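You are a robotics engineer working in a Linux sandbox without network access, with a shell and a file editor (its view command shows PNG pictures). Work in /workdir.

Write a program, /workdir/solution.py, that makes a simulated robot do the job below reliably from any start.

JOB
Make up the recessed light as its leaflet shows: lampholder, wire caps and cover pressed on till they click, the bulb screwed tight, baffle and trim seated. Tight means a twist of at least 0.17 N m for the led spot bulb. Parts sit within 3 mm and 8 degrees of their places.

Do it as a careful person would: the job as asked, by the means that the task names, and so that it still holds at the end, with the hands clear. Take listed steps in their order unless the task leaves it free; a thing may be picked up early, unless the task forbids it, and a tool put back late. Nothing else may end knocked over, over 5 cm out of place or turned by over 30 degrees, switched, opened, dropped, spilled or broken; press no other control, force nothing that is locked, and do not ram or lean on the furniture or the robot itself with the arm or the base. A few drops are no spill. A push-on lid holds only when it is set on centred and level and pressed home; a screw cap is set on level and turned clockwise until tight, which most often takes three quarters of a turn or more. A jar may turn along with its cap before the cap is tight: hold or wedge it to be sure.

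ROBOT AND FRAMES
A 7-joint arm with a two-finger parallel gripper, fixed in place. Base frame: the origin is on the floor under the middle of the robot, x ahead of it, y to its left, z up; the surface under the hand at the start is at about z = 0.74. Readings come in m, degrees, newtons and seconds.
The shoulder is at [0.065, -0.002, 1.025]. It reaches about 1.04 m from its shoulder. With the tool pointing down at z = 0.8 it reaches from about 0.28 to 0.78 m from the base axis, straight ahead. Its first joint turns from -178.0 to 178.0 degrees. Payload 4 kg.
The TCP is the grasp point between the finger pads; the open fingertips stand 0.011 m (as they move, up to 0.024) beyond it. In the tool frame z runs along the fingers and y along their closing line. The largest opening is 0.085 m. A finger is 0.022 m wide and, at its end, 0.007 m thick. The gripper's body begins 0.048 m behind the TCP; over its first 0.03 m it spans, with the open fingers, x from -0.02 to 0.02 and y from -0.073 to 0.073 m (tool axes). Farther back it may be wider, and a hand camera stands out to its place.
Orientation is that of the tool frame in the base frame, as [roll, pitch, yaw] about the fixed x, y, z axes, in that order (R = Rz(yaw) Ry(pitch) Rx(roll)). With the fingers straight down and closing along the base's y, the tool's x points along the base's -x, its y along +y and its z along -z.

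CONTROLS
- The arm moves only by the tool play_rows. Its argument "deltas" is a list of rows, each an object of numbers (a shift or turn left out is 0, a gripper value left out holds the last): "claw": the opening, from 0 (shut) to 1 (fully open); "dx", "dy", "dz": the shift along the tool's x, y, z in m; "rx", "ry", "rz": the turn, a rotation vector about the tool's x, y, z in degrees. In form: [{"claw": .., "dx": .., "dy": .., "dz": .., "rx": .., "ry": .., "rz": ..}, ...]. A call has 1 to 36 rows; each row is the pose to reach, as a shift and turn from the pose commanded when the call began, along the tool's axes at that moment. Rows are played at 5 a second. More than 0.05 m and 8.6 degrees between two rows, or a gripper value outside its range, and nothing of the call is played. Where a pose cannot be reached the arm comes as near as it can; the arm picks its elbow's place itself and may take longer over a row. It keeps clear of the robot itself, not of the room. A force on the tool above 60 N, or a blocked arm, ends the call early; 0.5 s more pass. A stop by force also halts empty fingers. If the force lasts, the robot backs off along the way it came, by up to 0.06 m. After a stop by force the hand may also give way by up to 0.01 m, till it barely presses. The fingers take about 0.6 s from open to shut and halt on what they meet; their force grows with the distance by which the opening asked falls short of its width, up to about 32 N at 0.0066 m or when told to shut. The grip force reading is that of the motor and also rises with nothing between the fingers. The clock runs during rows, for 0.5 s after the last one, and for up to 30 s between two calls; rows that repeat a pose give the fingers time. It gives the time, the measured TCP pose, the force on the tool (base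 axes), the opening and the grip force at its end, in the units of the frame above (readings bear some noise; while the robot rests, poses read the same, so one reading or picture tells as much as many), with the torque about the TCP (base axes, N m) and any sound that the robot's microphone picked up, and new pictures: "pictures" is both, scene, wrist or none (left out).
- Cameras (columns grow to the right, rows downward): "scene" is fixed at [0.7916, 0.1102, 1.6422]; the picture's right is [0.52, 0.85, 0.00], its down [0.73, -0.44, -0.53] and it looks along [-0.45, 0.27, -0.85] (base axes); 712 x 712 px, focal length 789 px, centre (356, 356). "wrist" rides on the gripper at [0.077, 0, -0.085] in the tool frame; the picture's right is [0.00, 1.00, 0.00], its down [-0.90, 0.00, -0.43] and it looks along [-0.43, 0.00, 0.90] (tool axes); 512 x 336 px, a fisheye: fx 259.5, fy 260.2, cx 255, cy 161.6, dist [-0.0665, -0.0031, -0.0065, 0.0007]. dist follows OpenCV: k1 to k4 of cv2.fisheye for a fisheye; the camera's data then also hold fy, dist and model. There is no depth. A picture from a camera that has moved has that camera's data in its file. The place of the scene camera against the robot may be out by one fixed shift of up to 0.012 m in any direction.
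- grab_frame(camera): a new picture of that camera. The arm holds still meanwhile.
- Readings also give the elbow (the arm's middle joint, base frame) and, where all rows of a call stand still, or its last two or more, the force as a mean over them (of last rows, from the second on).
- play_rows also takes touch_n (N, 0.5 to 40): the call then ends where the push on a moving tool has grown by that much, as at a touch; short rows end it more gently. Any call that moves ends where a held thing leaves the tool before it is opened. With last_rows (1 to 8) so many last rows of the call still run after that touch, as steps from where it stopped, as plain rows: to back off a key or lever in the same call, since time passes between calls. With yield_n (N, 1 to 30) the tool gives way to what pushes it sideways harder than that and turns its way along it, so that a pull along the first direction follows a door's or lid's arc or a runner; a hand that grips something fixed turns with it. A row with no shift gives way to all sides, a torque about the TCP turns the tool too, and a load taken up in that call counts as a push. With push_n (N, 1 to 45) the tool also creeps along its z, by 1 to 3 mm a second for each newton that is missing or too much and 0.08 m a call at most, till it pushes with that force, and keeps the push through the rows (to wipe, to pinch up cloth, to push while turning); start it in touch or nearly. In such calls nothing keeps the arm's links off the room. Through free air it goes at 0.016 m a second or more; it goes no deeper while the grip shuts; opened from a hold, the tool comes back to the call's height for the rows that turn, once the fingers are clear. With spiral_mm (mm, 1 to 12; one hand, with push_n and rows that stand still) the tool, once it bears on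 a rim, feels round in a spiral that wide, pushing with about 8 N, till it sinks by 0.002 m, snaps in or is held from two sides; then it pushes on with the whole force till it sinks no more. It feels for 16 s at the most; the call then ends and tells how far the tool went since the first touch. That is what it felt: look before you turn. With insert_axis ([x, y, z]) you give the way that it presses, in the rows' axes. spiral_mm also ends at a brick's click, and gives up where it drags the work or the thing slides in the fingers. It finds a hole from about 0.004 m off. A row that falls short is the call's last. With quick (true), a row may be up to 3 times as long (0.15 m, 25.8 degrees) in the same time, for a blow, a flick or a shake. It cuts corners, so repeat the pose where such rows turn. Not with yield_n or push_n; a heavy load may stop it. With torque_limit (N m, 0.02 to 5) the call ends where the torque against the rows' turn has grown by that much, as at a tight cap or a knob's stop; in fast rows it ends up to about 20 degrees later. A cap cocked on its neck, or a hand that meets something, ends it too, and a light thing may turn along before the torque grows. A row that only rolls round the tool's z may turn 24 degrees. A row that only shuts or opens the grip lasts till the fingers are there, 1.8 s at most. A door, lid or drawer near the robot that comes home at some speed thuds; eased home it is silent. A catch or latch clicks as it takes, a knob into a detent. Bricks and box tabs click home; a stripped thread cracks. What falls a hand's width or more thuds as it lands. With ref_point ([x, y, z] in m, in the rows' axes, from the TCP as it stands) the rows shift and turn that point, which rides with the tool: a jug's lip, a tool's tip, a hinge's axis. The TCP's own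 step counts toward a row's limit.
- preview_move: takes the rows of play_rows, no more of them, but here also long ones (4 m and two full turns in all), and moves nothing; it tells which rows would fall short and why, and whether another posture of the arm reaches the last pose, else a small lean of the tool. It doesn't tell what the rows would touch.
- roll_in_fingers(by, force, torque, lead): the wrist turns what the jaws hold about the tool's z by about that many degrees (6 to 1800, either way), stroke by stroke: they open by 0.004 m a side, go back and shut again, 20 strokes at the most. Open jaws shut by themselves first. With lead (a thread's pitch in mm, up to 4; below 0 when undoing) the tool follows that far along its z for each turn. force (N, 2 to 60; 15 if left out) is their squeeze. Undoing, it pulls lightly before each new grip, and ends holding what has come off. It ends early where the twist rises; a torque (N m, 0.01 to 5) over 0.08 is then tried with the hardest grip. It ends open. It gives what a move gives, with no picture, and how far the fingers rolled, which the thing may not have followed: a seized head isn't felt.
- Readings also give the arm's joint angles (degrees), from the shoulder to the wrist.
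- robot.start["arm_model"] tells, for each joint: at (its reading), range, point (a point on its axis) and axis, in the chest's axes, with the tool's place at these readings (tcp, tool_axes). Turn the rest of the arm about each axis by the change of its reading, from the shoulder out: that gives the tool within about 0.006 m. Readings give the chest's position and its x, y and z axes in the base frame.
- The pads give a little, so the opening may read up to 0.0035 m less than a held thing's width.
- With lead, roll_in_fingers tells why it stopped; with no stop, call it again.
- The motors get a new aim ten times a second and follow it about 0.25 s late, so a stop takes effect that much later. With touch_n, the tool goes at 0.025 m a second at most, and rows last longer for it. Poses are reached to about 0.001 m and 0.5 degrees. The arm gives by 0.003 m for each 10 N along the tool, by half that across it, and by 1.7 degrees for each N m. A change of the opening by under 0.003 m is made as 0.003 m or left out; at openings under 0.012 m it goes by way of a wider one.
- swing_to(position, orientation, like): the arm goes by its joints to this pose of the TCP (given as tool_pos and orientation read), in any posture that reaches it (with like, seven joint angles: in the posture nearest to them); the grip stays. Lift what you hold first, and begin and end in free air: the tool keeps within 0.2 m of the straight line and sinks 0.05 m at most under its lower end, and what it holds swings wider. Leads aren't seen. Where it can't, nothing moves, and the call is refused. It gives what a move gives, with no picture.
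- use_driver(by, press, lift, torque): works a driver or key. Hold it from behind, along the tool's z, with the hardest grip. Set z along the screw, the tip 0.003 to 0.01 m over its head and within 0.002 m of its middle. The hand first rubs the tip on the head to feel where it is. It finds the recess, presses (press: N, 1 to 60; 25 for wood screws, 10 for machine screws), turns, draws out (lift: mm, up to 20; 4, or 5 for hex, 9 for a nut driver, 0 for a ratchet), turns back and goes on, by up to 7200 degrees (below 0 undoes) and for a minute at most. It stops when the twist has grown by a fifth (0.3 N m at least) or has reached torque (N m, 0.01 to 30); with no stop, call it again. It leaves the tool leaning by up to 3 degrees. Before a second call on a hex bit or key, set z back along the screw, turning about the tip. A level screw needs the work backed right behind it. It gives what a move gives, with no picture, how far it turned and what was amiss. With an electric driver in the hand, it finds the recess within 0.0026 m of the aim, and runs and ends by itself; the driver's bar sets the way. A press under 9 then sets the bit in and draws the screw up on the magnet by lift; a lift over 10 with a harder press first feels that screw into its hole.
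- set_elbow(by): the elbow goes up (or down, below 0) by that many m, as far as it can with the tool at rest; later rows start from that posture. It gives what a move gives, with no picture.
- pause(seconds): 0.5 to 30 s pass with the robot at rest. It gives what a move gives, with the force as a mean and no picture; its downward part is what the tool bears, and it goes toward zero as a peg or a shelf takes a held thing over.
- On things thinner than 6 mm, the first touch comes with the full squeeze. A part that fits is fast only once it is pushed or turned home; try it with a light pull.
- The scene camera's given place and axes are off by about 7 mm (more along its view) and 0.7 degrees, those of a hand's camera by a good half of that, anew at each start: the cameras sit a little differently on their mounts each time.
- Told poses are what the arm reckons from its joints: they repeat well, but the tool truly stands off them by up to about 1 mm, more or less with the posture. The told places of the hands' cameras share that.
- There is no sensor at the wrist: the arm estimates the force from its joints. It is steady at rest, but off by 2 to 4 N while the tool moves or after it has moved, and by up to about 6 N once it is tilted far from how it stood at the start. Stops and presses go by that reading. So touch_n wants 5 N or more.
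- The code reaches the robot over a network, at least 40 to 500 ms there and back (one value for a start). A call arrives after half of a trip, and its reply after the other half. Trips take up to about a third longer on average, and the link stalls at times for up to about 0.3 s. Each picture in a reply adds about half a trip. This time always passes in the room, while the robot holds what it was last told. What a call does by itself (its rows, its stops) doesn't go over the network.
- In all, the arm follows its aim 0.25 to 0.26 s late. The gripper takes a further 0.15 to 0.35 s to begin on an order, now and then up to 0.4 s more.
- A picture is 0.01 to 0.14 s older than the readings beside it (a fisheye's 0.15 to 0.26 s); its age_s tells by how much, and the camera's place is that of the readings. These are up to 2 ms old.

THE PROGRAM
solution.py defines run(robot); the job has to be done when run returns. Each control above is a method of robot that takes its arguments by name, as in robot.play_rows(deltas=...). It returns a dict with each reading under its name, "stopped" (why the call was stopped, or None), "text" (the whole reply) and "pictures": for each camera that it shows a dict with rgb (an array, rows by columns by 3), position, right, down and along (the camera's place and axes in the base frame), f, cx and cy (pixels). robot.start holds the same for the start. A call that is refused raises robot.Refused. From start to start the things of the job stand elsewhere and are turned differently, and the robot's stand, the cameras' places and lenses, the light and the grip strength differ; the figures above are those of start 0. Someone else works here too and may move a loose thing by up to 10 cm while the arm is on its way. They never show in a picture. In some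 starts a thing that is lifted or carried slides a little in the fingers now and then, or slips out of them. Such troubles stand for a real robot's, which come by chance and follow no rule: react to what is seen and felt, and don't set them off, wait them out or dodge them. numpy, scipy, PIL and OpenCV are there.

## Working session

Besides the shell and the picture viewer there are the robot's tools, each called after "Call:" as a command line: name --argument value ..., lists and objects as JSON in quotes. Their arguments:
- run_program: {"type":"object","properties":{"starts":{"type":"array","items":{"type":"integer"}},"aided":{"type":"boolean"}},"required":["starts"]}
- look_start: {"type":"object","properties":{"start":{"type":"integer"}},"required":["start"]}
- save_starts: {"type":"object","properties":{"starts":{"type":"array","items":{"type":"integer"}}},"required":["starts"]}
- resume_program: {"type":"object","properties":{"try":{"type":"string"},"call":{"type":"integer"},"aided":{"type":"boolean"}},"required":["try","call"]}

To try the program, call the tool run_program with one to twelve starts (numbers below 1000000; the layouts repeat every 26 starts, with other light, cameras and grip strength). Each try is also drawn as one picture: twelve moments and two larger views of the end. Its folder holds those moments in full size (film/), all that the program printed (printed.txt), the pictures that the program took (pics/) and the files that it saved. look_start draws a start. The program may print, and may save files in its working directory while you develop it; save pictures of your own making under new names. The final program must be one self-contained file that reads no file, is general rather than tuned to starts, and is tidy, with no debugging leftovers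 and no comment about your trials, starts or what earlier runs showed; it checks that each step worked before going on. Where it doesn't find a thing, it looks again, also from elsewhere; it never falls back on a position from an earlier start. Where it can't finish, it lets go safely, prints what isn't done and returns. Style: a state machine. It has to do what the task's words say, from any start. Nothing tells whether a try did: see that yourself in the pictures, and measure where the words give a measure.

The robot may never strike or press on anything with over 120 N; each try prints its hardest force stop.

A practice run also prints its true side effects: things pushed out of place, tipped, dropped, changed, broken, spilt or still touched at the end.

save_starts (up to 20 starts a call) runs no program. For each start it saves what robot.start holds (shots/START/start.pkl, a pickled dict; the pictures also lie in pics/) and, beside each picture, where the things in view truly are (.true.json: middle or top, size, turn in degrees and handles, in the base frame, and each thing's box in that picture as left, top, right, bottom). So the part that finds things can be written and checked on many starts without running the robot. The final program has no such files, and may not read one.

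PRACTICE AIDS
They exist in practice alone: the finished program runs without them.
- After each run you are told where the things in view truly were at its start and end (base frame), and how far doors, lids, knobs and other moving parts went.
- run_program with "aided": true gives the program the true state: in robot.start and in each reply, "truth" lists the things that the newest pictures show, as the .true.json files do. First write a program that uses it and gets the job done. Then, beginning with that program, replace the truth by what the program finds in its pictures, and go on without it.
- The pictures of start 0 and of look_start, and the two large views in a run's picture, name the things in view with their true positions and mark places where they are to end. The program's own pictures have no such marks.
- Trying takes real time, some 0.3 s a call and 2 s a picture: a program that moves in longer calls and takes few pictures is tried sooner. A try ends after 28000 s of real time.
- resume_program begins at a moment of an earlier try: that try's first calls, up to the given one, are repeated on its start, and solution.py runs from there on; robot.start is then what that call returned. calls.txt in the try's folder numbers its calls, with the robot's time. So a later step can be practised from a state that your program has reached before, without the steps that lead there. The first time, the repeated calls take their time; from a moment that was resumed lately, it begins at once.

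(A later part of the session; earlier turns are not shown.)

```bash
cd /workdir; cat dev/p4_bench.py
```

```text
# ---------------------------------------------------------------- what is where

class Thing:
    """A thing on the bench. `view` is the picture that its pose was taken from."""

    def __init__(self, shape, pose, quality=1.0, view=None):
        self.shape, self.pose, self.quality, self.view = shape, pose, quality, view
        self.fixed = shape in (HOUSING, LEAFLET)

    @property
    def middle(self):
        return self.pose(self.shape.middle)

    @property
    def range(self):
        return np.linalg.norm(self.view.eye.p - self.middle) if self.view else 0.3


class Bench:
    """The things found so far, kept up to date from each picture."""

    def __init__(self, housing, leaflet):
        self.housing, self.leaflet = housing, leaflet
        self.things = [Thing(HOUSING, housing), Thing(LEAFLET, leaflet)]
        self.mirages = []
        self.table_marks = [leaflet([x, y, 0]) for x in (-0.2, 0.2) for y in (0, 0.15)]

    def solids(self, without=None):
        return [solid for thing in self.things if thing is not without for solid in solids_of(thing.shape, thing.pose)]

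    def loose(self, shape):
        return [thing for thing in self.things if thing.shape is shape and not thing.fixed]

    def left(self, shape):
        return shape.count - sum(thing.shape is shape and thing.fixed for thing in self.things)

    def forget(self, thing):
        self.things = [other for other in self.things if other is not thing]

    def hidden(self, points, view, things):
        """Which points lie inside or behind one of the things."""
        rays = points + np.arange(0, 0.2, 0.003)[:, None, None] * unit(view.eye.p - points)
        gaps = [solid.gap(rays) for thing in things for solid in solids_of(thing.shape, thing.pose)]
        return (np.min(gaps, axis=(0, 1)) < 0) if gaps else np.zeros(len(points), bool)

    def in_plain_sight(self, thing, view):
        points = thing.pose(thing.shape.hull[::max(1, len(thing.shape.hull) // 20)])
        others = [other for other in self.things if other is not thing]
        shown = view.shows(points) & ~self.hidden(points, view, others)
        return np.linalg.norm(view.eye.p - thing.middle) < 0.3 and shown.mean() > 0.85

    def enter(self, new):
        """Takes in a sighting, unless it is off the bench or a part of something seen better."""
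        x, y, _ = self.housing.inverse()(new.middle)
        if new.quality < 0.6 or not (-0.42 < x < 0.52 and -0.32 < y < 0.34):
            return
        doubted = any(shape is new.shape and np.linalg.norm(p - new.middle) < 0.02 for shape, p in self.mirages)
        if doubted and new.quality < 0.9 and new.range > 0.24:
            return
        for old in self.loose(new.shape):
            apart = np.linalg.norm(old.middle - new.middle)
            if apart < new.shape.radius + 0.007:
                better = new.quality - 0.8 * new.range > old.quality - 0.8 * old.range - 0.03 * (old.view is not new.view)
                if better or old.view is None or (apart > 0.006 and old.view is not new.view and new.range < 0.3 and new.quality > 0.85):
                    old.pose, old.quality, old.view = new.pose, new.quality, new.view
                return
        rivals = [thing for thing in self.things if thing.fixed or thing.shape is STAND or new.quality < 0.8]
        if not self.hidden(new.pose([UP * new.shape.height * 0.6]), new.view, rivals)[0]:
            self.things.append(new)

    def observe(self, view):
        """Takes in all that a picture shows on the table."""
        for shape, finder in FINDERS.items():
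            for found in sorted(finder(view, TABLE) if self.left(shape) else (), key=lambda f: -f.quality):
                self.enter(Thing(shape, found.pose, found.quality, view))
        for thing in list(self.things):
            if not thing.fixed and thing.view is not view and self.in_plain_sight(thing, view):
                there = fit(thing.shape, thing.pose, [view])
                if there.quality < 0.45 or (thing.shape is CAP and orangeness(view, there.pose(CAP.middle)) < 0.35):
                    self.forget(thing)
        for shape in FINDERS:
            ranked = sorted(self.loose(shape), key=lambda thing: -thing.quality - 0.1 * (thing.view is view))
            for thing in ranked[self.left(shape):]:
                if thing.quality < 0.8 or not self.left(shape):
                    self.forget(thing)

    def mark_table(self):
        """Notes that there is table under everything now known."""
        self.table_marks += [thing.middle for thing in self.things if thing.quality > 0.8 and thing.shape is not LEAFLET]

    def on_table(self, points):
        """How far points lie inside the part of the table that things were seen on."""
        sides = ConvexHull(np.array(self.table_marks)[:, :2]).equations
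        return -(points[..., :2] @ sides[:, :2].T + sides[:, 2]).max(-1)

    def harm(self, places):
        """How likely a part that fell from these places is to be lost: from high up, near an edge or over a hollow."""
        inside, height = self.on_table(places), places[..., 2] - TABLE
        over_hollow = np.min([solid._replace(wall=0).side(places)
                              for solid in solids_of(HOUSING, self.housing) if solid.wall], axis=0) < 0.015
        return 1 + height / 0.03 * (0.5 + 8 * np.exp(-inside / 0.1)) + 12 * over_hollow + 1000 * np.maximum(-inside, 0)

    def grid(self):
        x, y = np.meshgrid(np.arange(-0.36, 0.48, 0.015), np.arange(-0.27, 0.3, 0.015))
        return self.housing(np.stack([x, y, 0 * x], axis=-1))

    def free_spots(self, thing, foot):
        """Places well inside the table and the arm's reach with room round them, the handiest first."""
        spots = self.grid().reshape(-1, 3)
        inside = self.on_table(spots)
        room = np.min([solid._replace(wall=0).gap(spots) for solid in self.solids(thing)], axis=0) - thing.shape.radius
        reach = np.linalg.norm((spots - foot)[:, :2], axis=1)
        cost = (100 * np.linalg.norm((spots - thing.middle)[:, :2], axis=1) + 1000 * np.maximum(0.06 - room, 0)
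                + 500 * np.maximum(np.abs(reach - 0.51) - 0.11, 0) + 1000 * np.maximum(0.025 - inside, 0))
        cost[(room < 0.012) | (inside < 0)] = np.inf
        for count in range(10):
            best = np.argmin(cost)
            if np.isfinite(cost[best]):
                yield spots[best], cost[best]
                cost[np.linalg.norm(spots - spots[best], axis=1) < 0.04 + 0.01 * count] = np.inf


# ---------------------------------------------------------------- choosing grasps

# How the fingers take a part: the tool's pose in the part's frame, and the opening that they shut to.
# A hold that isn't `final` serves only to move the part to a better place on the table.
# `span` is how wide the part lies between the fingers before they shut.
Hold = namedtuple("Hold", "tool width cost final span")


def hold(point, depth, width, slant, cost, final=True):
    """The fingertips `depth` beyond a point of the part, slanted from its axis about their closing line."""
    R = tool_down(0, slant)
    return Hold(Pose(np.array(point) - R[:, 2] * (fingertip(width) - depth), R), width, cost, final, width)


def turning_hold(slant):
    """A hold near one end of an overturned cover."""
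    return hold((-0.03 * np.sign(slant), 0, COVER.height), 0.0, 0.060, slant, 0, False)


def edge_hold(side):
    """A hold by the faces of a trim ring that stands on its edge."""
    straight = hold((0, 0, 0), 0.014, 0.0105, 0, 20, False)
    return straight._replace(tool=Pose(np.array([0, -0.075 * side, 0.0128]), turn([90 * side, 0, 0])) @ straight.tool)


def slants(least, most, step=15):
    return sorted({sign * slant for slant in range(least, most + 1, step) for sign in (1, -1)})


HOLDS = {
    HOLDER: [hold((0, 0, 0.026), 0.007, 0.038, s, 0.3 * abs(s), abs(s) <= 15) for s in slants(0, 105)]
    + [hold((0, 0, 0.012), 0.007, 0.038, s, 30, False) for s in slants(120, 165)],
    BULB: [hold((0, 0, 0.0555), 0.012, 0.050, s, 0.3 * abs(abs(s) - 34) + 20 * (s > 0), abs(s) < 80)
           for s in slants(14, 144, 10)]
    + [hold((0, 0, 0.012), 0.006, 0.026, s, 40, False) for s in slants(60, 135)],
    CAP: [hold((0, 0, 0.0115), depth, 0.014, s, 0.3 * abs(s) + 20 * (depth < 0.005))
          for s in slants(0, 15) for depth in (0.004, 0.009)]
    + [hold((0, 0, 0.0115), 0.004, 0.014, s, 0.5 * abs(abs(s) - 45) + 4 * (s > 0), False)
       for s in slants(31, 59, 7) + slants(75, 90)]
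    + [hold((0, 0, 0.0075), 0.004, 0.014, s, 25, False) for s in slants(105, 135)],
    COVER: [hold((x, 0, 0.0), 0.0, 0.060, s, 0.4 * abs(s) + 500 * abs(x), abs(x) < 0.04 and abs(s) <= 40)
            for s in slants(0, 50, 10) for x in (0, -0.015, 0.015, -0.03, 0.03, -0.045, 0.045)]
    + [turning_hold(s) for s in slants(120, 132, 6)]
    + [hold((0, 0, COVER.height), 0.0, 0.060, s, 5, False) for s in slants(150, 180)],
    BAFFLE: [hold((0, y, 0.019 + 0.00012 * abs(s)), 0.0, 0.008, s, abs(s)) for s in slants(0, 15) for y in (-0.063, 0.063)],
    TRIM: [hold((0, y, 0.002), 0.0, 0.0225, s, 0.4 * abs(s)) for s in slants(0, 36, 12) for y in (-0.0638, 0.0638)]
    + [edge_hold(side) for side in (1, -1)],
}
LEAST_WIDTH = {HOLDER: 0.038, BULB: 0.050, CAP: 0.014, COVER: 0.060}
HOVER = 0.045
DETOUR, TIGHT = 45, 70
DRAG_SLANTS = (0, 15, 30, 45)

# `grip` is the part's pose in the tool frame; `play` is how far each finger opens off it.
Grasp = namedtuple("Grasp", "tool posture grip hold play cost")
Move = namedtuple("Move", "grasp place play final cost")
by_cost = attrgetter("cost")


def hover(tool):
    """The pose over a part that the hand comes from and goes back to, moving along its pads."""
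    return tool.shifted(HOVER * unit(UP - tool.R[2, 1] * tool.R[:, 1]))


def settled(shape, pose):
    """Where a part that is put down in a pose comes to rest."""
    if shape is TRIM and pose.axis[2] < 0.9:
        return level(at_height(pose(shape.middle) - 0.025 * heading(bearing(pose.axis)), TABLE))
    if shape is not COVER or not 0.1 < pose.axis[2] < 0.5:
        return pose
    yaw = bearing(-pose.axis)
    return level(at_height(pose.p + 0.04 * heading(yaw), TABLE), yaw)


class Planner:
    """Chooses how to take a part and where to put it, within the arm's reach and the room round the hand."""

    def __init__(self, arm, bench):
        self.arm, self.bench = arm, bench

    def snags(self, thing):
        """How often taking a part has gone wrong where it lies now."""
        return sum(np.linalg.norm(tool.p - thing.middle) < 0.04 for tool in self.arm.failed)

    def strain(self, tools, width, plays, solids):
        """The cost of working at each tool pose (inf where it can't be done), the fingers' play and the posture."""
        cost, play = np.full(len(tools), np.inf), np.zeros(len(tools))
        if not tools:
            return cost, play, np.zeros((0, 7))
        hovers = [hover(tool) for tool in tools]
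        (low, posture), (high, above) = self.arm.ease(tools), self.arm.ease(hovers)
        margin = np.minimum(low, high)
        able = np.nonzero((margin > 7) & (np.abs(posture - above).max(1) < 45))[0]
        wrist = hand(width)[hand(width)[:, 2] < -0.03]
        able = able[clearance(wrist, [tools[k] for k in able], [TABLE_TOP]) > 0.006]
        for poses in (tools, hovers):
            able = able[clearance(hand(width), [poses[k] for k in able], solids, 0.002) > 0.0005]
        for each in plays:
            gap = clearance(hand(width + 2 * each), [tools[k] for k in able], solids, 0.01)
            tight = 3000 * (0.01 - gap) + 2500 * (plays[0] - each) + 15000 * np.maximum(0.004 - gap, 0)
            better = (gap > 0.0015) & (tight < cost[able])
            cost[able[better]], play[able[better]] = tight[better], each
            able = able[gap < 0.01]
        cost += 2 * np.maximum(20 - margin, 0) + np.maximum(np.abs(posture[:, 0]) - 75, 0) + 6 * (posture[:, 5] < 0)
        for k in np.nonzero(np.isfinite(cost))[0]:
            cost[k] += 40 * (self.arm.setbacks(tools[k]) + self.arm.setbacks(hovers[k]))
        return cost, play, posture

    def grasps(self, shape, pose, solids, final_only=False):
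        """For each hold that can be had on a part, the best way to get it."""
        floor = pose(shape.hull)[:, 2].min()
        spins = [pose @ level([0, 0, 0], spin) for spin in range(0, 360, 180 if shape is COVER else 15)]
        options = []
        for each in HOLDS[shape]:
            for spun in spins if each.final or not final_only else ():
                tool = spun @ each.tool
                if tool.axis[2] < -0.46 and abs(tool.R[2, 1]) < {CAP: 0.14, TRIM: 0.72}.get(shape, 0.52):
                    up = unit(UP - tool.R[2, 1] * tool.R[:, 1])
                    tips = tool(hand(each.width)[hand(each.width)[:, 2] > 0])
                    options.append((each, spun, tool.shifted(up * max(0, floor + 0.0013 - tips[:, 2].min()) / up[2])))
        return self.rated(options, solids)

    def pinches(self, shape, pose, solids):
        """Ways to pinch a part across however it lies, askew, shallow or off centre if need be."""
        middle, hull, core = pose(shape.middle), pose(shape.hull), pose(shape.edges[0].points)
        floor, top = hull[:, 2].min() + 0.0013, hull[:, 2].max()
        friction_cone = circle(0.36, 1.0, 12)[:, [0, 2, 1]]
        offsets = np.array(list(product(np.linspace(-1, 1, 7) * (0.003 + 0.7 * shape.radius), np.linspace(0, 0.85, 6))))
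        options = []
        for yaw, slant in product(bearing(self.bench.housing.R[:, 0]) + np.arange(0, 360, 5), slants(0, 45)):
            R = tool_down(yaw, slant)
            across = (hull - middle) @ R[:, 1]
            span = np.ceil(np.ptp(across) * 500) / 500
            tips = (at_height(middle, floor + 0.011 * abs(R[2, 0])) + R[:, 1] * (across.min() + across.max()) / 2
                    + offsets @ [heading(yaw), UP * (top - floor)])
            good = np.full(len(tips), span < 0.074)
            for side in (1, -1):
                rim = core[np.argmax(core @ R @ friction_cone.T * side, axis=0)]
                face = (np.vstack([rim + k * (rim.mean(0) - rim) for k in (0.1, 0.4, 0.7, 1)]) - tips[:, None]) @ R
                good &= ((np.abs(face[..., 0]) < 0.007) & (face[..., 2] < -0.0045) & (face[..., 2] > -0.03)).any(1)
            for tip in tips[good]:
                tool = Pose(tip - R[:, 2] * fingertip(span), R)
                off_centre = np.linalg.norm(tip - 0.006 * R[:, 2] - core.mean(0)) / shape.radius
                cost = 20 * off_centre + 0.3 * abs(slant) + 1000 * (span - LEAST_WIDTH[shape])
                options.append((Hold(pose.inverse() @ tool, LEAST_WIDTH[shape], cost, False, span), pose, tool))
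        return self.rated(options, solids)

    def rated(self, options, solids):
        """The grasps that can be had of the options (hold, part's pose, tool's pose): one for each hold, the best first."""
        best = {}
        for span in {each.span for each, _, _ in options}:
            alike = [option for option in options if option[0].span == span]
            strains = self.strain([tool for _, _, tool in alike], span, (0.008, 0.005, 0.0025), solids)
            for (each, spun, tool), cost, play, posture in zip(alike, *strains):
                cost += each.cost + 25 * abs(tool.R[2, 1])
                if np.isfinite(cost) and (id(each) not in best or cost < best[id(each)].cost):
                    best[id(each)] = Grasp(tool, posture, tool.inverse() @ spun, each, play, cost)
        return sorted(best.values(), key=by_cost)

    def placings(self, grasp, places, solids, final):
        """The moves that bring a grasped part to one of the places, the best first."""
        places = [place for place in places if (place @ grasp.grip.inverse()).axis[2] < (-0.25 if final else -0.46)]
        tools = [place @ grasp.grip.inverse() for place in places]
        costs, plays, postures = self.strain(tools, grasp.hold.span, (0.005, 0.002), solids)
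        costs += 0.06 * np.abs(postures - grasp.posture).max(1) + 15 * (postures[:, 5] * grasp.posture[5] < 0)
        return [Move(grasp, places[k], plays[k], final, grasp.cost + costs[k])
                for k in np.argsort(costs) if np.isfinite(costs[k])]

    def homes(self, shape, home):
        return [home @ level([0, 0, 0], spin) for spin in range(0, 360, 180 if shape is COVER else 15)]

    def straight_home(self, shape, grasps, home, solids):
        best = None
        for grasp in grasps:
            if grasp.hold.final and (best is None or grasp.cost < best.cost - 3):
                for move in self.placings(grasp, self.homes(shape, home), solids, True)[:1]:
                    best = move if best is None or move.cost < best.cost else best
        return best

    def rests(self, thing, spot, upright, solids):
        """The ways to put a part down at a spot: upright, or else such that it is easily taken up and turned.

        A cover or trim ring that can't be laid flat is stood on its edge, leaning so that it falls the right way."""
        shape, yaws = thing.shape, range(0, 360, 20)
        overturned = shape is COVER and thing.pose.axis[2] < 0
        if upright and overturned:
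            poses = [lying(COVER, spot, yaw, 18) for yaw in yaws]
        elif upright and shape is TRIM and thing.pose.axis[2] < 0.8:
            poses = [resting(TRIM, spot, turn(UP * yaw) @ turn([tilt, 0, 0])) for yaw in yaws for tilt in (0, 45)]
        elif upright:
            return [level(spot, yaw) for yaw in yaws] if shape is not BULB else []
        elif overturned or shape in (HOLDER, BULB, CAP):
            poses = [reversed_ends(COVER, level(spot, yaw)) if overturned else
                     lying(shape, spot, yaw, BULB_RISE * (shape is BULB)) @ level([0, 0, 0], 180) for yaw in yaws]
            onward = turning_hold(-126) if overturned else hold(shape.middle, 0.0, 2 * shape.radius, -45, 0)
            costs = self.strain([pose @ onward.tool for pose in poses], onward.width, (0.008,), solids)[0]
            poses = [pose for pose, cost in zip(poses, costs) if cost <= min(costs.min() + 8, 25)]
        else:
            return []
        return [pose @ level([0, 0, 0], spin) for pose in poses for spin in (0, 180)]

    def ways_aside(self, thing, grasps, manner):
        """The moves that put a part down at a free spot, "upright", "handy" or "as held", the best first."""
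        solids, moves = self.bench.solids(thing), []
        for spot, cost in self.bench.free_spots(thing, self.arm.kin.foot) if grasps else ():
            while moves and moves[0].cost < grasps[0].cost + cost + 5:
                yield moves.pop(0)
            if manner == "as held":
                held = grasps[0].tool @ grasps[0].grip
                places = [resting(thing.shape, spot, turn(UP * yaw) @ held.R) for yaw in range(0, 360, 20)]
            else:
                places = self.rests(thing, spot, manner == "upright", solids)
            here = [move for grasp in grasps for move in self.placings(grasp, places, solids, False)[:1]]
            moves += [move._replace(cost=move.cost + cost) for move in sorted(here, key=by_cost)[:1]]
            moves.sort(key=by_cost)
        yield from moves

    def plan(self, thing, pose, home, detours=2):
        """The best move home, else to a resting place from which at most `detours` - 1 more are needed."""
        solids = self.bench.solids(thing)
        grasps = self.grasps(thing.shape, pose, solids, not detours)
        direct = self.straight_home(thing.shape, grasps, home, solids)
        if not detours or not grasps or (direct and direct.cost < DETOUR + 15):
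            return direct
        options = [direct] if direct else []
        for manner in ("upright", "handy"):
            for move in islice(self.ways_aside(thing, grasps[:8], manner), 3 * detours):
                if options and move.cost + DETOUR > min(map(by_cost, options)):
                    break
                then = self.plan(thing, settled(thing.shape, move.place), home, detours - 1)
                if then:
                    options.append(move._replace(cost=move.cost + DETOUR + then.cost))
                    break
        return min(options, key=by_cost, default=None)

    def rescue(self, thing, home):
        """A move that only takes a part out of a tight place to one from which it can be brought home, or None."""
        grasps = self.pinches(thing.shape, thing.pose, self.bench.solids(thing)) if thing.shape in LEAST_WIDTH else []
        for move in self.ways_aside(thing, grasps[:4], "as held"):
            then = self.plan(thing, move.place, home)
            if then and then.grasp.cost < DETOUR:
                return move
        return None

    def safest_track(self, start, end, radius, reach):
        """The track over the bench with the least harm from a fall along it, for a load of a radius, within a reach."""
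        cells = self.bench.grid()
        for solid in self.arm.solids:
            cells[..., 2] = np.maximum(cells[..., 2], solid.top * (solid._replace(wall=0).side(cells) < radius))
        index, cells = np.arange(cells[..., 0].size).reshape(cells.shape[:2]), cells.reshape(-1, 3) + UP * 0.011
        out = np.linalg.norm((cells - self.arm.kin.foot)[:, :2], axis=1)
        harm = self.bench.harm(cells) + 1000 * np.maximum(np.maximum(out - reach, 0.33 - out), 0)
        a, b = np.hstack([[p.ravel(), q.ravel()] for p, q in (
            (index[1:], index[:-1]), (index[:, 1:], index[:, :-1]),
            (index[1:, 1:], index[:-1, :-1]), (index[1:, :-1], index[:-1, 1:]))])
        graph = coo_matrix((np.linalg.norm(cells[a] - cells[b], axis=1) * (harm[a] + harm[b]), (a, b)), (len(cells),) * 2)
        first, last = (np.argmin(np.linalg.norm((cells - p)[:, :2], axis=1)) for p in (start, end))
        onward, path = dijkstra(graph, False, last, True)[1], [first]
        while path[-1] != last:
            path.append(onward[path[-1]])
        return np.vstack([start, gaussian_filter1d(cells[path], 1.5, axis=0, mode="nearest")[1:-1], end])

    def carry_way(self, goal, margin):
        """The way to a goal on which the load would come to least harm in a fall, or None if the arm has none."""
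        arm, middle = self.arm, self.arm.load.mean(0)
        start, end = arm.pose(middle), goal(middle)
        radius = np.linalg.norm((arm.load - middle) @ goal.R[:2].T, axis=1).max() + margin + 0.01
        share, length = np.linspace(0, 1, 20)[:, None], np.linalg.norm(end - start)
        aside = np.sin(np.pi * share) * np.cross(UP, unit(at_height(end - start, 0)))
        tracks = [start + share * (end - start) + bow * aside for bow in (0, -0.08, 0.08, -0.16, 0.16) if abs(bow) <= length]
        tracks += [self.safest_track(start, end, radius, reach) for reach in (0.76, 0.7, 0.64) if length > 0.05]

        def risk(way):
            poses = [arm.pose] + way + [goal]
            lowest = np.array([at_height(pose(middle), pose(arm.load)[:, 2].min()) for pose in poses])
            harm = self.bench.harm(lowest)
            return (harm[1:] + harm[:-1]) @ np.maximum(np.linalg.norm(np.diff(lowest, axis=0), axis=1), 0.018)

        ways = [way for track in tracks for way in arm.low_ways(track, goal, margin)]
        return next(filter(arm.can_follow, sorted(ways, key=risk)), None)

    def pressing(self, point, width, solids, slants=(0,), yaws=range(0, 360, 15), shift=None):
        """The easiest tool pose with the fingertips on a point, which can go on by a shift if one is given; or None."""
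        tools = [Pose(point - R[:, 2] * fingertip(width) + UP * 0.011 * abs(R[2, 0]), R)
                 for R in (tool_down(yaw, slant) for yaw in yaws for slant in slants)]
        costs, _, postures = self.strain(tools, width, (0.0,), solids)
        costs += [0.5 * angle_between(tool.axis, -UP) for tool in tools] + 0.05 * np.abs(postures - self.arm.joints).max(1)
        if shift is not None:
            onward, _, ends = self.strain([tool.shifted(shift) for tool in tools], width, (0.0,), solids)
            costs += np.where(np.abs(ends - postures).max(1) < 45, onward, np.inf)
        return tools[np.argmin(costs)] if np.isfinite(costs.min()) else None

    def slide(self, thing):
        """A free way along the table to where a part that can't be gripped can be, or None."""
        solids, options = self.bench.solids(thing), []
        ways = heading(bearing(self.bench.housing.R[:, 0]) + np.arange(0, 360, 30))
        for shift in (length * way for length in (0.03, 0.05, 0.07, 0.1) for way in ways):
            end = thing.pose.shifted(shift)
            gaps = clearance(thing.shape.hull, between(thing.pose, end, 10), solids)
            if gaps.min() >= min(0.008, gaps[0] - 0.0005) and self.bench.on_table(end.p) > 0:
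                options += [(grasp.cost + 100 * np.linalg.norm(shift), shift)
                            for grasp in self.grasps(thing.shape, end, solids)[:1]]
        top = thing.pose(UP * thing.shape.height)
        return next((shift for _, shift in sorted(options, key=lambda option: option[0])
                     if self.pressing(top, 0.0, solids, DRAG_SLANTS, shift=shift)), None)
```

```bash
cd /workdir; sed -n 1,270p dev/p5_job.py
```

```text
# ---------------------------------------------------------------- the job

# A step of the leaflet: the part's place in the housing's frame, how far over it the part is lined up,
# and the state that makes it fast there.
Step = namedtuple("Step", "shape home rise finish")
STEPS = [Step(HOLDER, level([0, 0, CAN_FLOOR]), 0.030, "press"),
         Step(BULB, level([0, 0, 0.049]), 0.045, "screw"),
         Step(CAP, level([BOX_AT, -WIRE_PITCH, 0.0405]), 0.022, "press"),
         Step(CAP, level([BOX_AT, WIRE_PITCH, 0.0405]), 0.022, "press"),
         Step(CAP, level([BOX_AT, 0, 0.0405]), 0.022, "press"),
         Step(COVER, level([BOX_AT, 0, 0.0535], 90), 0.022, "press"),
         Step(BAFFLE, level([0, 0, 0.0675]), 0.045, "seat"),
         Step(TRIM, level([0, 0, 0.097]), 0.022, "seat")]
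BULB_TIGHT_AT, BULB_PITCH_MM, BULB_TWIST = 0.039, 3.6, 0.25
MOST_FAULTS, MOST_PICKS, MOST_MISSES = 8, 16, 8


class Job:
    """The state machine. Each state is a method that gives the name of the next one."""

    def __init__(self, robot):
        self.robot, self.arm = robot, Arm(robot)
        self.steps = list(STEPS)
        self.bench = self.planner = self.views = None
        self.thing = self.move = self.grip = self.seen = None
        self.faults = self.picks = self.misses = self.refusals = self.clicks = 0
        self.trouble, self.spots = "", []

    def run(self):
        state = "survey"
        while state:
            TRACE(state, self)  # DBG
            try:
                state = getattr(self, state)()
            except (Fault, self.robot.Refused) as fault:
                TELL("FAULT", fault)  # DBG
                self.trouble = str(fault)
                self.faults += 1
                if self.faults > MOST_FAULTS + 3:
                    return self.report()
                state = "recover" if self.faults <= MOST_FAULTS else "give_up"

    # ---- helpers

    @property
    def shape(self):
        return self.steps[0].shape

    @property
    def home(self):
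        return self.bench.housing @ self.steps[0].home

    def update_solids(self):
        self.arm.solids = self.bench.solids(self.thing if self.grip else None)
        self.arm.load = self.grip(self.shape.hull) if self.grip else NOTHING

    def observe(self):
        view = self.arm.look()
        self.bench.observe(view)
        self.update_solids()
        return view

    def go_to_view(self, target, distance, **options):
        """Takes the camera to a view of the target, from farther off where it can't come so near."""
        for more in (0.0, 0.03, 0.07, 0.13):
            pose = self.arm.pick_viewpoint(target, distance + more, **options)
            if pose:
                self.arm.travel(pose)
                return True
        return False

    def view_thing(self, along=-UP):
        past = self.bench.solids(self.thing) if self.shape.radius < 0.05 else ()
        return self.go_to_view(self.thing.middle, 0.15 if self.shape is CAP else 0.2, along=along, past=past)

    def miss(self, count=1):
        self.misses += count
        if self.misses > MOST_MISSES:
            self.faults = max(self.faults, MOST_FAULTS)
            raise Fault("the " + self.shape.name + " was not found")

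    def forget_thing(self):
        self.bench.forget(self.thing)
        self.update_solids()

    def lose_thing(self):
        """Forgets a part that isn't where it seemed to be."""
        TELL("not where it was", self.thing.quality, self.thing.middle, TRUE(self.shape, self.thing.pose))  # DBG
        self.bench.mirages.append((self.shape, self.thing.middle))
        self.forget_thing()
        self.miss()
        self.spots = [self.thing.middle]
        return "examine"

    def is_home(self, pose):
        """Whether a part sits at its place, though it may not be fast yet."""
        x, y, z = self.home.inverse()(pose.p)
        lowest = -0.013 if self.shape is BULB else -0.004
        return np.hypot(x, y) < 0.003 and lowest < z < 0.003 and angle_between(pose.axis, UP) < (2 if self.shape.radius > 0.05 else 8)

    def shut_to(self):
        """The opening asked for a grip. It is not quite shut, so that a part that slips isn't flicked away."""
        return self.move.grasp.hold.width - (0.003 if self.shape is CAP else 0.007)

    def holding(self):
        return self.grip is not None and self.arm.width > self.shut_to() + 0.0012

    def see_grip(self, anyhow=False):
        """The part's pose in the tool frame as the picture shows it: slid down, or, with `anyhow`, swung round."""
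        arm, shape = self.arm, HELD_BULB if self.shape is BULB else self.shape
        across = arm.pose.R[:, 1]
        down = unit(across[2] * across - UP)
        pads = Pose(arm.pose([0, 0, fingertip(arm.width) - 0.006]), np.column_stack([np.cross(across, down), across, down]))
        options = dict(views=[arm.look()], frame=pads, reaches=(10, 6, 3, 2), slack=0.001)
        last = arm.pose @ self.seen
        found = fit(shape, last, spread=(0, 0.0004, 0.006, 0, 6 * (self.shape in (HOLDER, BULB)), 0), **options)
        NOTE("grip q", found.quality, "moved", (found.pose.p - last.p) @ pads.R * 1000, float(found.pose.apart(last)[1]), TRUE(self.shape, arm.pose @ self.grip))  # DBG
        for angles in ([0], range(-84, 85, 14)) if anyhow else ():
            if found.quality < 0.7:
                guesses = [last.turned(turn(across * angle), pads.p).shifted(pads.R @ (x, 0, z))
                           for angle in angles for x in (-0.008, 0, 0.008) for z in (-0.004, 0.004, 0.012)]
                other = best_fit(shape, guesses, spread=(0.004, 0.0007, 0.004, 2, 6, 2), **options)
                distance, angle = other.pose.apart(last)
                NOTE("swung q", other.quality, float(distance), float(angle))  # DBG
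                if other.quality > found.quality + 0.3 and (angle > 12 or (distance > 0.006 and shape is not COVER)):
                    found = other
        return arm.pose.inverse() @ (found.pose if found.quality > 0.45 else last)

    def check_grip(self, anyhow=False):
        """Whether the part has moved in the fingers since it was last seen there; if so, the grip is corrected."""
        if not self.holding():
            raise Fault("the " + self.shape.name + " slipped out of the fingers")
        seen = self.see_grip(anyhow)
        distance, angle = seen.apart(self.seen)
        if distance < 0.0015 and angle < 2.5:
            return False
        self.grip, self.seen = seen @ self.seen.inverse() @ self.grip, seen
        self.update_solids()
        NOTE("slid %.1f mm %.1f deg" % (distance * 1000, angle), TRUE(self.shape, self.arm.pose @ self.grip))  # DBG
        return True

    def tool_for(self, place):
        return place @ self.grip.inverse()

    def land(self, place):
        """Lowers the held part until it touches down at the place or on something over it."""
        if self.arm.lower(self.tool_for(place).shifted(UP * 0.012), 0.005, 8) < 0.003:
            self.arm.lower(self.tool_for(place).shifted(-UP * 0.004), 0.0015)
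        NOTE("landed", self.height_over(place) * 1000)  # DBG

    def height_over(self, place):
        return (self.arm.pose @ self.grip).p[2] - place.p[2]

    def let_go(self, place, play):
        """Opens the fingers off the part, which stays at the place, and lifts the hand clear of it."""
        self.arm.set_opening(self.arm.width + 2 * play)
        self.thing.pose, self.thing.view, self.grip = place, None, None
        self.update_solids()
        self.lift_hand()

    def fingers_on(self, point, width=0.0, **options):
        """Sets the fingertips on the part at a point; gives how much higher they met it."""
        arm = self.arm
        tool = self.planner.pressing(point, width, self.bench.solids(self.thing), **options)
        if tool is None:
            raise Fault("the fingers can't get at the " + self.shape.name)
        arm.travel(hover(tool))
        arm.set_opening(width)
        if arm.lower(tool.shifted(UP * 0.008), 0.005, 8) < 0.003:
            arm.line(tool.shifted(-UP * 0.004), 0.002, touch_n=6)
            arm.push(8, 4)
        NOTE("proud", (arm.pose.p[2] - tool.p[2]) * 1000, arm.clicks - self.clicks)  # DBG
        return arm.pose.p[2] - tool.p[2]

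    def lift_hand(self):
        self.arm.go(hover(self.arm.pose), 0.01)

    # ---- finding the way about

    def survey(self):
        """Sweeps the hand's camera over the bench, which the scene camera points at, until the housing shows."""
        arm, scene = self.arm, self.robot.start["pictures"]["scene"]
        eye, along = np.array(scene["position"]), np.array(scene["along"])
        middle = bearing(eye + along * (TABLE - eye[2]) / along[2] - arm.kin.foot)
        self.views, housing = [], Fit(None, 0.0)
        arm.leave_mast()
        for offs, radius in (((-39, -13, 13), 0.5), ((-52, -26, 0, 26), 0.58), ((-78, -65, 39), 0.5)):
            sides = [middle + off for off in offs]
            for side in sides if bearing(arm.pose.p - arm.kin.foot) < np.mean(sides) else sides[::-1]:
                poses = [viewpoint(arm.kin.foot + (radius + more) * heading(side) + TABLE * UP, 0.46, side, CAMERA_LEAN, 0)
                         for more in (0, 0.06, 0.12, 0.18)]
                for pose in [pose for pose, margin in zip(poses, arm.ease(poses)[0]) if margin > 8][:1]:
                    arm.swing(pose)
                    self.views.append(arm.look())
                    housing = max([housing] + find_housing(self.views[-1]), key=lambda found: found.quality)
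            if housing.quality > 0.5:
                self.bench = Bench(housing.pose, find_leaflet(self.views, housing.pose))
                return "calibrate"
        raise Fault("the housing was not found")

    def calibrate(self):
        """Views the housing from four sides, to fix its place and the camera's place on the hand."""
        arm, housing = self.arm, self.bench.housing
        arm.solids = self.bench.solids()
        side = bearing(housing.p - arm.kin.foot)
        for off, target, distance in ((-135, (0.05, 0, 0.07), 0.23), (-45, (0.1, 0, 0.06), 0.19),
                                      (45, (0.02, 0, 0.08), 0.2), (135, (0.06, 0, 0.06), 0.23)):
            if self.go_to_view(housing(target), distance, yaws=[side + off + k for k in (-20, 0, 20)]):
                self.views.append(arm.look())
        found, mount = fit_with_mount(HOUSING, housing, self.views)
        NOTE("housing", found.pose.p, bearing(found.pose.R[:, 0]), found.quality, mount)  # DBG
        if found.quality < 0.55:
            raise Fault("the housing could not be measured")
        arm.mount = mount
        self.bench = Bench(found.pose, find_leaflet(self.views[:-4], found.pose))
        self.planner = Planner(arm, self.bench)
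        for view in self.views:
            self.bench.observe(view)
        self.bench.mark_table()
        self.update_solids()
        self.faults = 0
        return "locate"

    def search(self):
        """Looks for the step's part all over the table; failing that, on and in the larger things."""
        self.miss(2)
        self.arm.set_opening(FULL_OPEN)
        grid = [self.bench.housing([x, y, 0.02]) for y, order in ((-0.14, 1), (0.1, -1))
                for x in (-0.25, -0.08, 0.09, 0.26, 0.4)[::order]]
        last = [at_height(self.thing.middle, TABLE + 0.02)] if self.thing else []
        for target in last + grid:
            if self.go_to_view(target, 0.28):
                self.observe()
            if self.bench.loose(self.shape):
                return "locate"
        self.spots = [self.bench.housing([x, 0, 0.04]) for x in (0.0, BOX_AT)] + [
            thing.middle for shape in (BAFFLE, TRIM, COVER, STAND) for thing in self.bench.loose(shape)]
        return "examine"

    def examine(self):
        """Looks from three sides for a part that has fallen or sits amiss, however and on whatever it rests."""
        if not self.spots or len(self.bench.loose(self.shape)) >= self.bench.left(self.shape):
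            return "locate"
        arm, shape, spot, views = self.arm, self.shape, at_height(self.spots.pop(0), TABLE + 0.035), []
        arm.set_opening(FULL_OPEN)
        side = bearing(spot - arm.kin.foot)
        for slant in (0 * UP, 0.4 * heading(side + 60), 0.4 * heading(side - 60)):
            if self.go_to_view(spot, 0.19 + shape.radius, along=slant - UP, unlike=[view.eye.p for view in views]):
                views.append(arm.look())
        if len(views) < 2:
            return "examine"
        taken = [thing.middle for thing in self.bench.things if thing.shape is shape]
        found = find_anywhere(shape, views, spot, self.home, self.bench.housing, taken)
        (TELL if found.quality >= 0.45 else NOTE)("examined", found.quality, self.bench.housing.inverse()(found.pose(self.shape.middle)), TRUE(self.shape, found.pose))  # DBG
        if found.quality < {BAFFLE: 0.38, COVER: 0.45, TRIM: 0.45}.get(shape, 0.6):
            return "examine"
        self.thing, self.spots = Thing(self.shape, found.pose, found.quality, views[0]), []
        self.bench.things.append(self.thing)
        self.update_solids()
        return "measure"

    def locate(self):
        """Takes a close look at the part that is to go in next."""
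        parts = self.bench.loose(self.shape)
        if not parts:
            return "search"
        if self.thing not in parts:
            self.thing = min(parts, key=lambda part: self.planner.snags(part) + np.linalg.norm(part.middle - self.arm.pose.p))
```

```bash
cd /workdir; sed -n 271,530p dev/p5_job.py
```

```text
        self.arm.set_opening(FULL_OPEN)
        thing = self.thing
        thing.view = None
        if self.view_thing():
            view = self.observe()
            there = fit(self.shape, thing.pose, [view], reaches=(10, 6, 3, 2))
            if thing.view is None and there.quality > 0.8:
                thing.pose, thing.view = there.pose, view
        return "measure" if thing.view and thing in self.bench.things else self.lose_thing()

    def measure(self):
        """Adds slanted views, to see whether the part lies flat and which way round it is."""
        thing, shape = self.thing, self.shape
        views, pose, sense = [thing.view], thing.pose, 0.0
        NOTE("located", thing.pose.p, thing.quality, TRUE(shape, thing.pose))  # DBG
        for end in (1, -1):
            on_its_side = abs(pose.axis[2]) < 0.7
            aside = pose.axis if on_its_side else heading(bearing(self.arm.kin.foot - pose.p) + 45)
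            if self.view_thing(-UP - end * unit(at_height(aside, 0)) * (1.0 if on_its_side else 0.6)):
                views.append(self.arm.look())
            guesses = [pose.turned(turn(UP * yaw), thing.middle) for yaw in ((0, 90) if shape is HOLDER else (0,))]
            flat = best_fit(shape, guesses, views)
            leaning = fit(shape, flat.pose, views, LEANING, reaches=(12, 8, 5, 3, 2))
            pose, thing.quality = leaning if leaning.quality > flat.quality + 0.12 else flat
            sense = sum(SENSES[shape](view, pose) for view in views) if shape in SENSES else 1.0
            NOTE("measured", flat.quality, leaning.quality, "sense", [round(float(SENSES[shape](view, pose)), 3) for view in views] if shape in SENSES else "", TRUE(shape, pose))  # DBG
            if thing.quality > 0.75 and abs(sense) > 0.1 and (shape is not CAP or not on_its_side):
                break
        thing.pose = pose if sense >= 0 else reversed_ends(shape, pose)
        self.update_solids()
        half_hidden = shape in (BAFFLE, TRIM) and thing.middle[2] > TABLE + 0.045
        if thing.quality < (0.3 if half_hidden else 0.5):
            return self.lose_thing()
        return self.steps[0].finish if self.is_home(thing.pose) else "plan"

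    # ---- moving a part

    def plan(self):
        self.move = self.planner.plan(self.thing, self.thing.pose, self.home)
        if self.move is None or self.move.grasp.cost > TIGHT:
            self.move = min(filter(None, (self.move, self.planner.rescue(self.thing, self.home))), key=lambda m: m.grasp.cost, default=None)
        if self.move:
            NOTE("move", self.move.final, float(self.move.cost), float(self.move.grasp.cost), "tool", self.move.grasp.tool.p, self.move.grasp.tool.axis, "w", self.move.grasp.hold.width, float(self.move.grasp.play), float(self.move.play), "to", self.move.place.p, self.move.place.axis)  # DBG
            return "pick"
        if self.shape is COVER:
            return "drag"
        raise Fault("there is no way to take the " + self.shape.name)

    def drag(self):
        """Slides a part that can't be gripped to where it can, with the fingertips on its top."""
        shift = self.planner.slide(self.thing)
        self.picks += 1
        if shift is None or self.picks > MOST_PICKS:
            raise Fault("there is no way to take the " + self.shape.name)
        self.fingers_on(self.thing.pose(UP * self.shape.height), slants=DRAG_SLANTS, shift=shift)
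        self.arm.line(self.arm.pose.shifted(shift), 0.005, push_n=8, insert_axis=(-UP @ self.arm.pose.R).tolist())
        self.thing.pose = self.thing.pose.shifted(shift)
        self.update_solids()
        self.lift_hand()
        return "locate"

    def pick(self):
        arm, thing, grasp = self.arm, self.thing, self.move.grasp
        self.picks += 1
        if self.picks > MOST_PICKS:
            raise Fault("the " + self.shape.name + " was taken up too often")
        arm.travel(hover(grasp.tool))
        view = arm.look()
        found = fit(self.shape, thing.pose, [view], (0.002, 0.002, 0, 0, 0, 3))
        NOTE("pre q", found.quality, (found.pose.p - thing.pose.p) * 1000, TRUE(self.shape, found.pose))  # DBG
        if found.quality < 0.3 or found.pose.apart(thing.pose)[0] > 0.004:
            self.arm.failed.append(grasp.tool)
            TELL("moved?", found.quality)  # DBG
            return "locate"
        arm.set_opening(grasp.hold.span + 2 * grasp.play)
        if arm.lower(grasp.tool, 0.005, 8) > 0.003:
            self.arm.failed.append(grasp.tool)
            raise Fault("the fingers met something beside the " + self.shape.name)
        arm.set_opening(self.shut_to())
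        self.grip = self.seen = grasp.grip.shifted((arm.pose.inverse() @ grasp.tool).p * (1, 0, 1))
        self.clicks = arm.clicks
        self.update_solids()
        if not self.holding() or arm.width > grasp.hold.span + 0.004:
            self.arm.failed.append(grasp.tool)
            self.let_go(thing.pose, grasp.play)
            raise Fault("the fingers did not take the " + self.shape.name)
        self.seen = self.see_grip()
        return "carry"

    def carry(self):
        """Takes the part over its place, keeping it low, and makes up for any slide in the fingers."""
        arm, planner, solids = self.arm, self.planner, self.bench.solids(self.thing)
        margin = 0.011
        for _ in range(6):
            move = self.move
            grasp = move.grasp._replace(grip=self.grip, posture=arm.joints)
            moves = (planner.placings(grasp, [move.place], solids, move.final)
                     or planner.placings(grasp, planner.homes(self.shape, self.home) if move.final else [], solids, True))
            if not moves:
                raise Fault("the " + self.shape.name + " has turned too far in the fingers")
            self.move = moves[0]
            goal = self.tool_for(self.move.place).shifted(UP * (self.steps[0].rise if move.final else 0.012))
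            way = planner.carry_way(goal, margin)
            NOTE("way", len(way) if way else None, max(w(arm.load)[:, 2].min() for w in way) - TABLE if way else 0)  # DBG
            DROP(self, way)  # DBG
            stopped = arm.follow(way + [goal], 0.035) if way else arm.travel(goal)
            slid = self.check_grip(anyhow=self.shape is not CAP)
            if stopped: TELL("carry stopped", stopped[:50], slid)  # DBG
            if not stopped and not slid:
                return "insert" if self.move.final else "set_down"
            margin += 0.015 * (not slid)
        raise Fault("the " + self.shape.name + " could not be brought to its place")

    def set_down(self):
        place = self.move.place
        self.land(place)
        if self.height_over(place) > 0.002:
            self.arm.push(6, 4)
        self.let_go(settled(self.shape, place), self.move.play)
        return "locate"

    def insert(self):
        """Lowers the part into its place, feeling round for the opening where it lands too high."""
        arm, place, step = self.arm, self.move.place, self.steps[0]
        self.land(place)
        arm.push(14 if step.finish == "press" else 6)
        NOTE("pushed", self.height_over(place) * 1000)  # DBG
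        if self.height_over(place) > 0.003:
            self.check_grip()
        if self.height_over(place) > 0.003:
            TELL("spiral", self.height_over(place) * 1000)  # DBG
            arm.push(12, spiral_mm=4)
            NOTE("spiralled", self.height_over(place) * 1000)  # DBG
        if self.holding() and -0.007 < self.height_over(place) <= 0.003:
            self.let_go(place, self.move.play)
            return step.finish
        arm.go(arm.pose.shifted(UP * (step.rise - self.height_over(place))), 0.005)
        self.refusals += 1
        if self.refusals % 2 == 0:
            raise Fault("the " + self.shape.name + " would not go in")
        return "carry"

    # ---- making a part fast

    def press(self):
        """Presses on the part's top, harder and harder, until it clicks."""
        arm = self.arm
        proud = self.fingers_on(self.home(UP * self.shape.height), 0.026 if self.shape is HOLDER else 0.0)
        in_place = -0.004 < proud < 0.004
        for force in (20, 32, 45):
            if in_place and arm.clicks == self.clicks:
                arm.push(force, 10)
                NOTE("pressed", force, arm.clicks - self.clicks)  # DBG
        self.lift_hand()
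        if not in_place or arm.clicks == self.clicks:
            raise Fault("the " + self.shape.name + " did not click home")
        return "advance"

    def screw(self):
        """Takes the bulb from above and turns it in until the twist rises at once on a new try."""
        arm = self.arm
        tool = self.planner.pressing(self.home(UP * (BULB.height - 0.017)), 0.05, self.bench.solids(self.thing))
        if tool is None:
            raise Fault("the fingers can't get at the bulb")
        arm.travel(hover(tool))
        arm.set_opening(0.068)
        if arm.lower(tool, 0.005, 8) > 0.003:
            raise Fault("the fingers met the bulb's top")
        for _ in range(5):
            reply = arm.note(self.robot.roll_in_fingers(by=1300, force=20, torque=BULB_TWIST, lead=BULB_PITCH_MM))
            if "twist" in (reply["stopped"] or "") and reply["fingers rolled"] < 45:
                break
        else:
            raise Fault("the bulb did not come tight")
        self.lift_hand()
        self.thing.pose = self.bench.housing @ level(UP * BULB_TIGHT_AT)
        proud = self.fingers_on(self.thing.pose(UP * BULB.height))
        self.lift_hand()
        if abs(proud) > 0.003:
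            raise Fault("the bulb is not all the way in")
        return "advance"

    def seat(self):
        """Feels at three points that the ring lies level and all the way down.

        The fingertips lie along the ring and inside what bears it, so that they can't tip it."""
        radius = 0.0515 if self.shape is TRIM else 0.058
        for side in bearing(self.home.p - self.arm.kin.foot) + np.array([80, 180, 280]):
            proud = self.fingers_on(self.home(UP * self.shape.height) + radius * heading(side), slants=(0, 5, 10),
                                    yaws=[side + along + off for along in (-90, 90) for off in (-10, 0, 10)])
            self.lift_hand()
            if abs(proud) > 0.0028:
                raise Fault("the " + self.shape.name + " is not seated")
        return "advance"

    def advance(self):
        self.thing.fixed = True
        self.steps.pop(0)
        self.thing, self.spots = None, []
        self.faults = self.picks = self.misses = self.refusals = 0
        self.arm.failed.clear()
        return "locate" if self.steps else "retreat"

    # ---- trouble and the end

    def recover(self):
        """Frees the hand, puts aside what it still holds and takes the step up again."""
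        if self.planner is None:
            self.bench = None
            self.arm.rise(0.1)
            return "survey"
        if not self.steps:
            return "retreat"
        if self.holding():
            self.arm.go(self.arm.pose.shifted(UP * 0.01))
            self.check_grip(anyhow=self.shape is not CAP)
            grasp = self.move.grasp._replace(tool=self.arm.pose, grip=self.grip, posture=self.arm.joints)
            moves = (move for manner in ("upright", "handy", "as held") for move in self.planner.ways_aside(self.thing, [grasp], manner))
            self.move = next(moves, self.move._replace(place=self.thing.pose, final=False))
            return "carry"
        dropped = self.grip is not None
        if dropped:
            self.thing.pose, self.grip = self.arm.pose @ self.grip, None
        self.arm.rise(0.03)
        if dropped or (self.thing and np.linalg.norm(self.thing.pose.p - self.home.p) < 0.02):
            self.spots = [self.thing.middle]
            self.forget_thing()
        return "examine"

    def give_up(self):
        """Sets down what the hand still holds where it was taken from."""
        if self.holding():
            tool = self.tool_for(self.thing.pose)
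            self.arm.travel(hover(tool))
            self.arm.lower(tool.shifted(-UP * 0.004))
            self.let_go(self.thing.pose, 0.004)
        return "retreat"

    def retreat(self):
        self.arm.rise(0.06)
        return "report"

    def report(self):
        if self.steps:
            print("Not done:", ", ".join(step.shape.name for step in self.steps), "-", self.trouble)
        else:
            print("The light is made up.")


def run(robot):
    Job(robot).run()
```

```bash
cd /workdir; cp -r dev dev_bak_047; ls runs | tail -5; f=$(ls -d runs/045*/*174* | head -1); echo $f; grep -n "" $f/log.txt | grep -n -A14 "cap press" | cut -c1-260 | head -120; python3 -c "
import numpy as np; print(np.__version__, np.linalg.LinAlgError.__mro__)
from scipy.spatial import QhullError; print(QhullError.__mro__)"
```

```text
045_start175
045_start176
045_start179
046_start162
047_start162

2.3.5 (<class 'numpy.linalg.LinAlgError'>, <class 'ValueError'>, <class 'Exception'>, <class 'BaseException'>, <class 'object'>)
(<class 'scipy.spatial._qhull.QhullError'>, <class 'RuntimeError'>, <class 'Exception'>, <class 'BaseException'>, <class 'object'>)ls: cannot access 'runs/045*/*174*': No such file or directory
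grep: /log.txt: No such file or directory
```

```bash
cd /workdir; for f in p1_geom p2_view p2b_find p3_arm p4_bench p5_job; do awk -v f=$f 'length>120 && !/# DBG$/ {print f":"NR": "length}' dev/$f.py; done; cat dev/lg.sh; cat dev/only.sh
```

```text
p2_view:294: 121
p2_view:299: 125
p2b_find:236: 125
p2b_find:258: 124
p2b_find:260: 121
p3_arm:38: 123
p3_arm:191: 122
p3_arm:244: 125
p3_arm:322: 123
p4_bench:65: 122
p4_bench:66: 137
p4_bench:91: 121
p4_bench:169: 124
p4_bench:273: 124
p4_bench:380: 122
p4_bench:394: 125
p4_bench:411: 123
p5_job:101: 134
p5_job:115: 124
p5_job:192: 123
p5_job:270: 126
p5_job:311: 140
p5_job:368: 122
p5_job:488: 137
# lg.sh rundir-prefix [pattern]: notes of a run
for d in /workdir/runs/$1; do echo "# $d"
grep -E "^(##|====)" $d/log.txt | grep -v "## pic" | sed 's/true-est/T/; s/^## //; s/  */ /g; s/\(\.[0-9][0-9]\)[0-9][0-9]\b/\1/g' | awk '/^====/{st=$2"/"$3; next}{print st": "$0}' | grep -E "${2:-.}" | cut -c1-${3:-150}; done
# only.sh "steps" "drops"
cat > /tmp/only.py <<F
STEPS[:] = [STEPS[k] for k in ($1,)]; DROPS = '$2'
def run(robot):
    if "scene" not in robot.start["pictures"]:
        robot.start["pictures"]["scene"] = robot.grab_frame(camera="scene")["pictures"]["scene"]
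    Job(robot).run()
F
sh /workdir/dev/mk.sh /tmp/only.py
```

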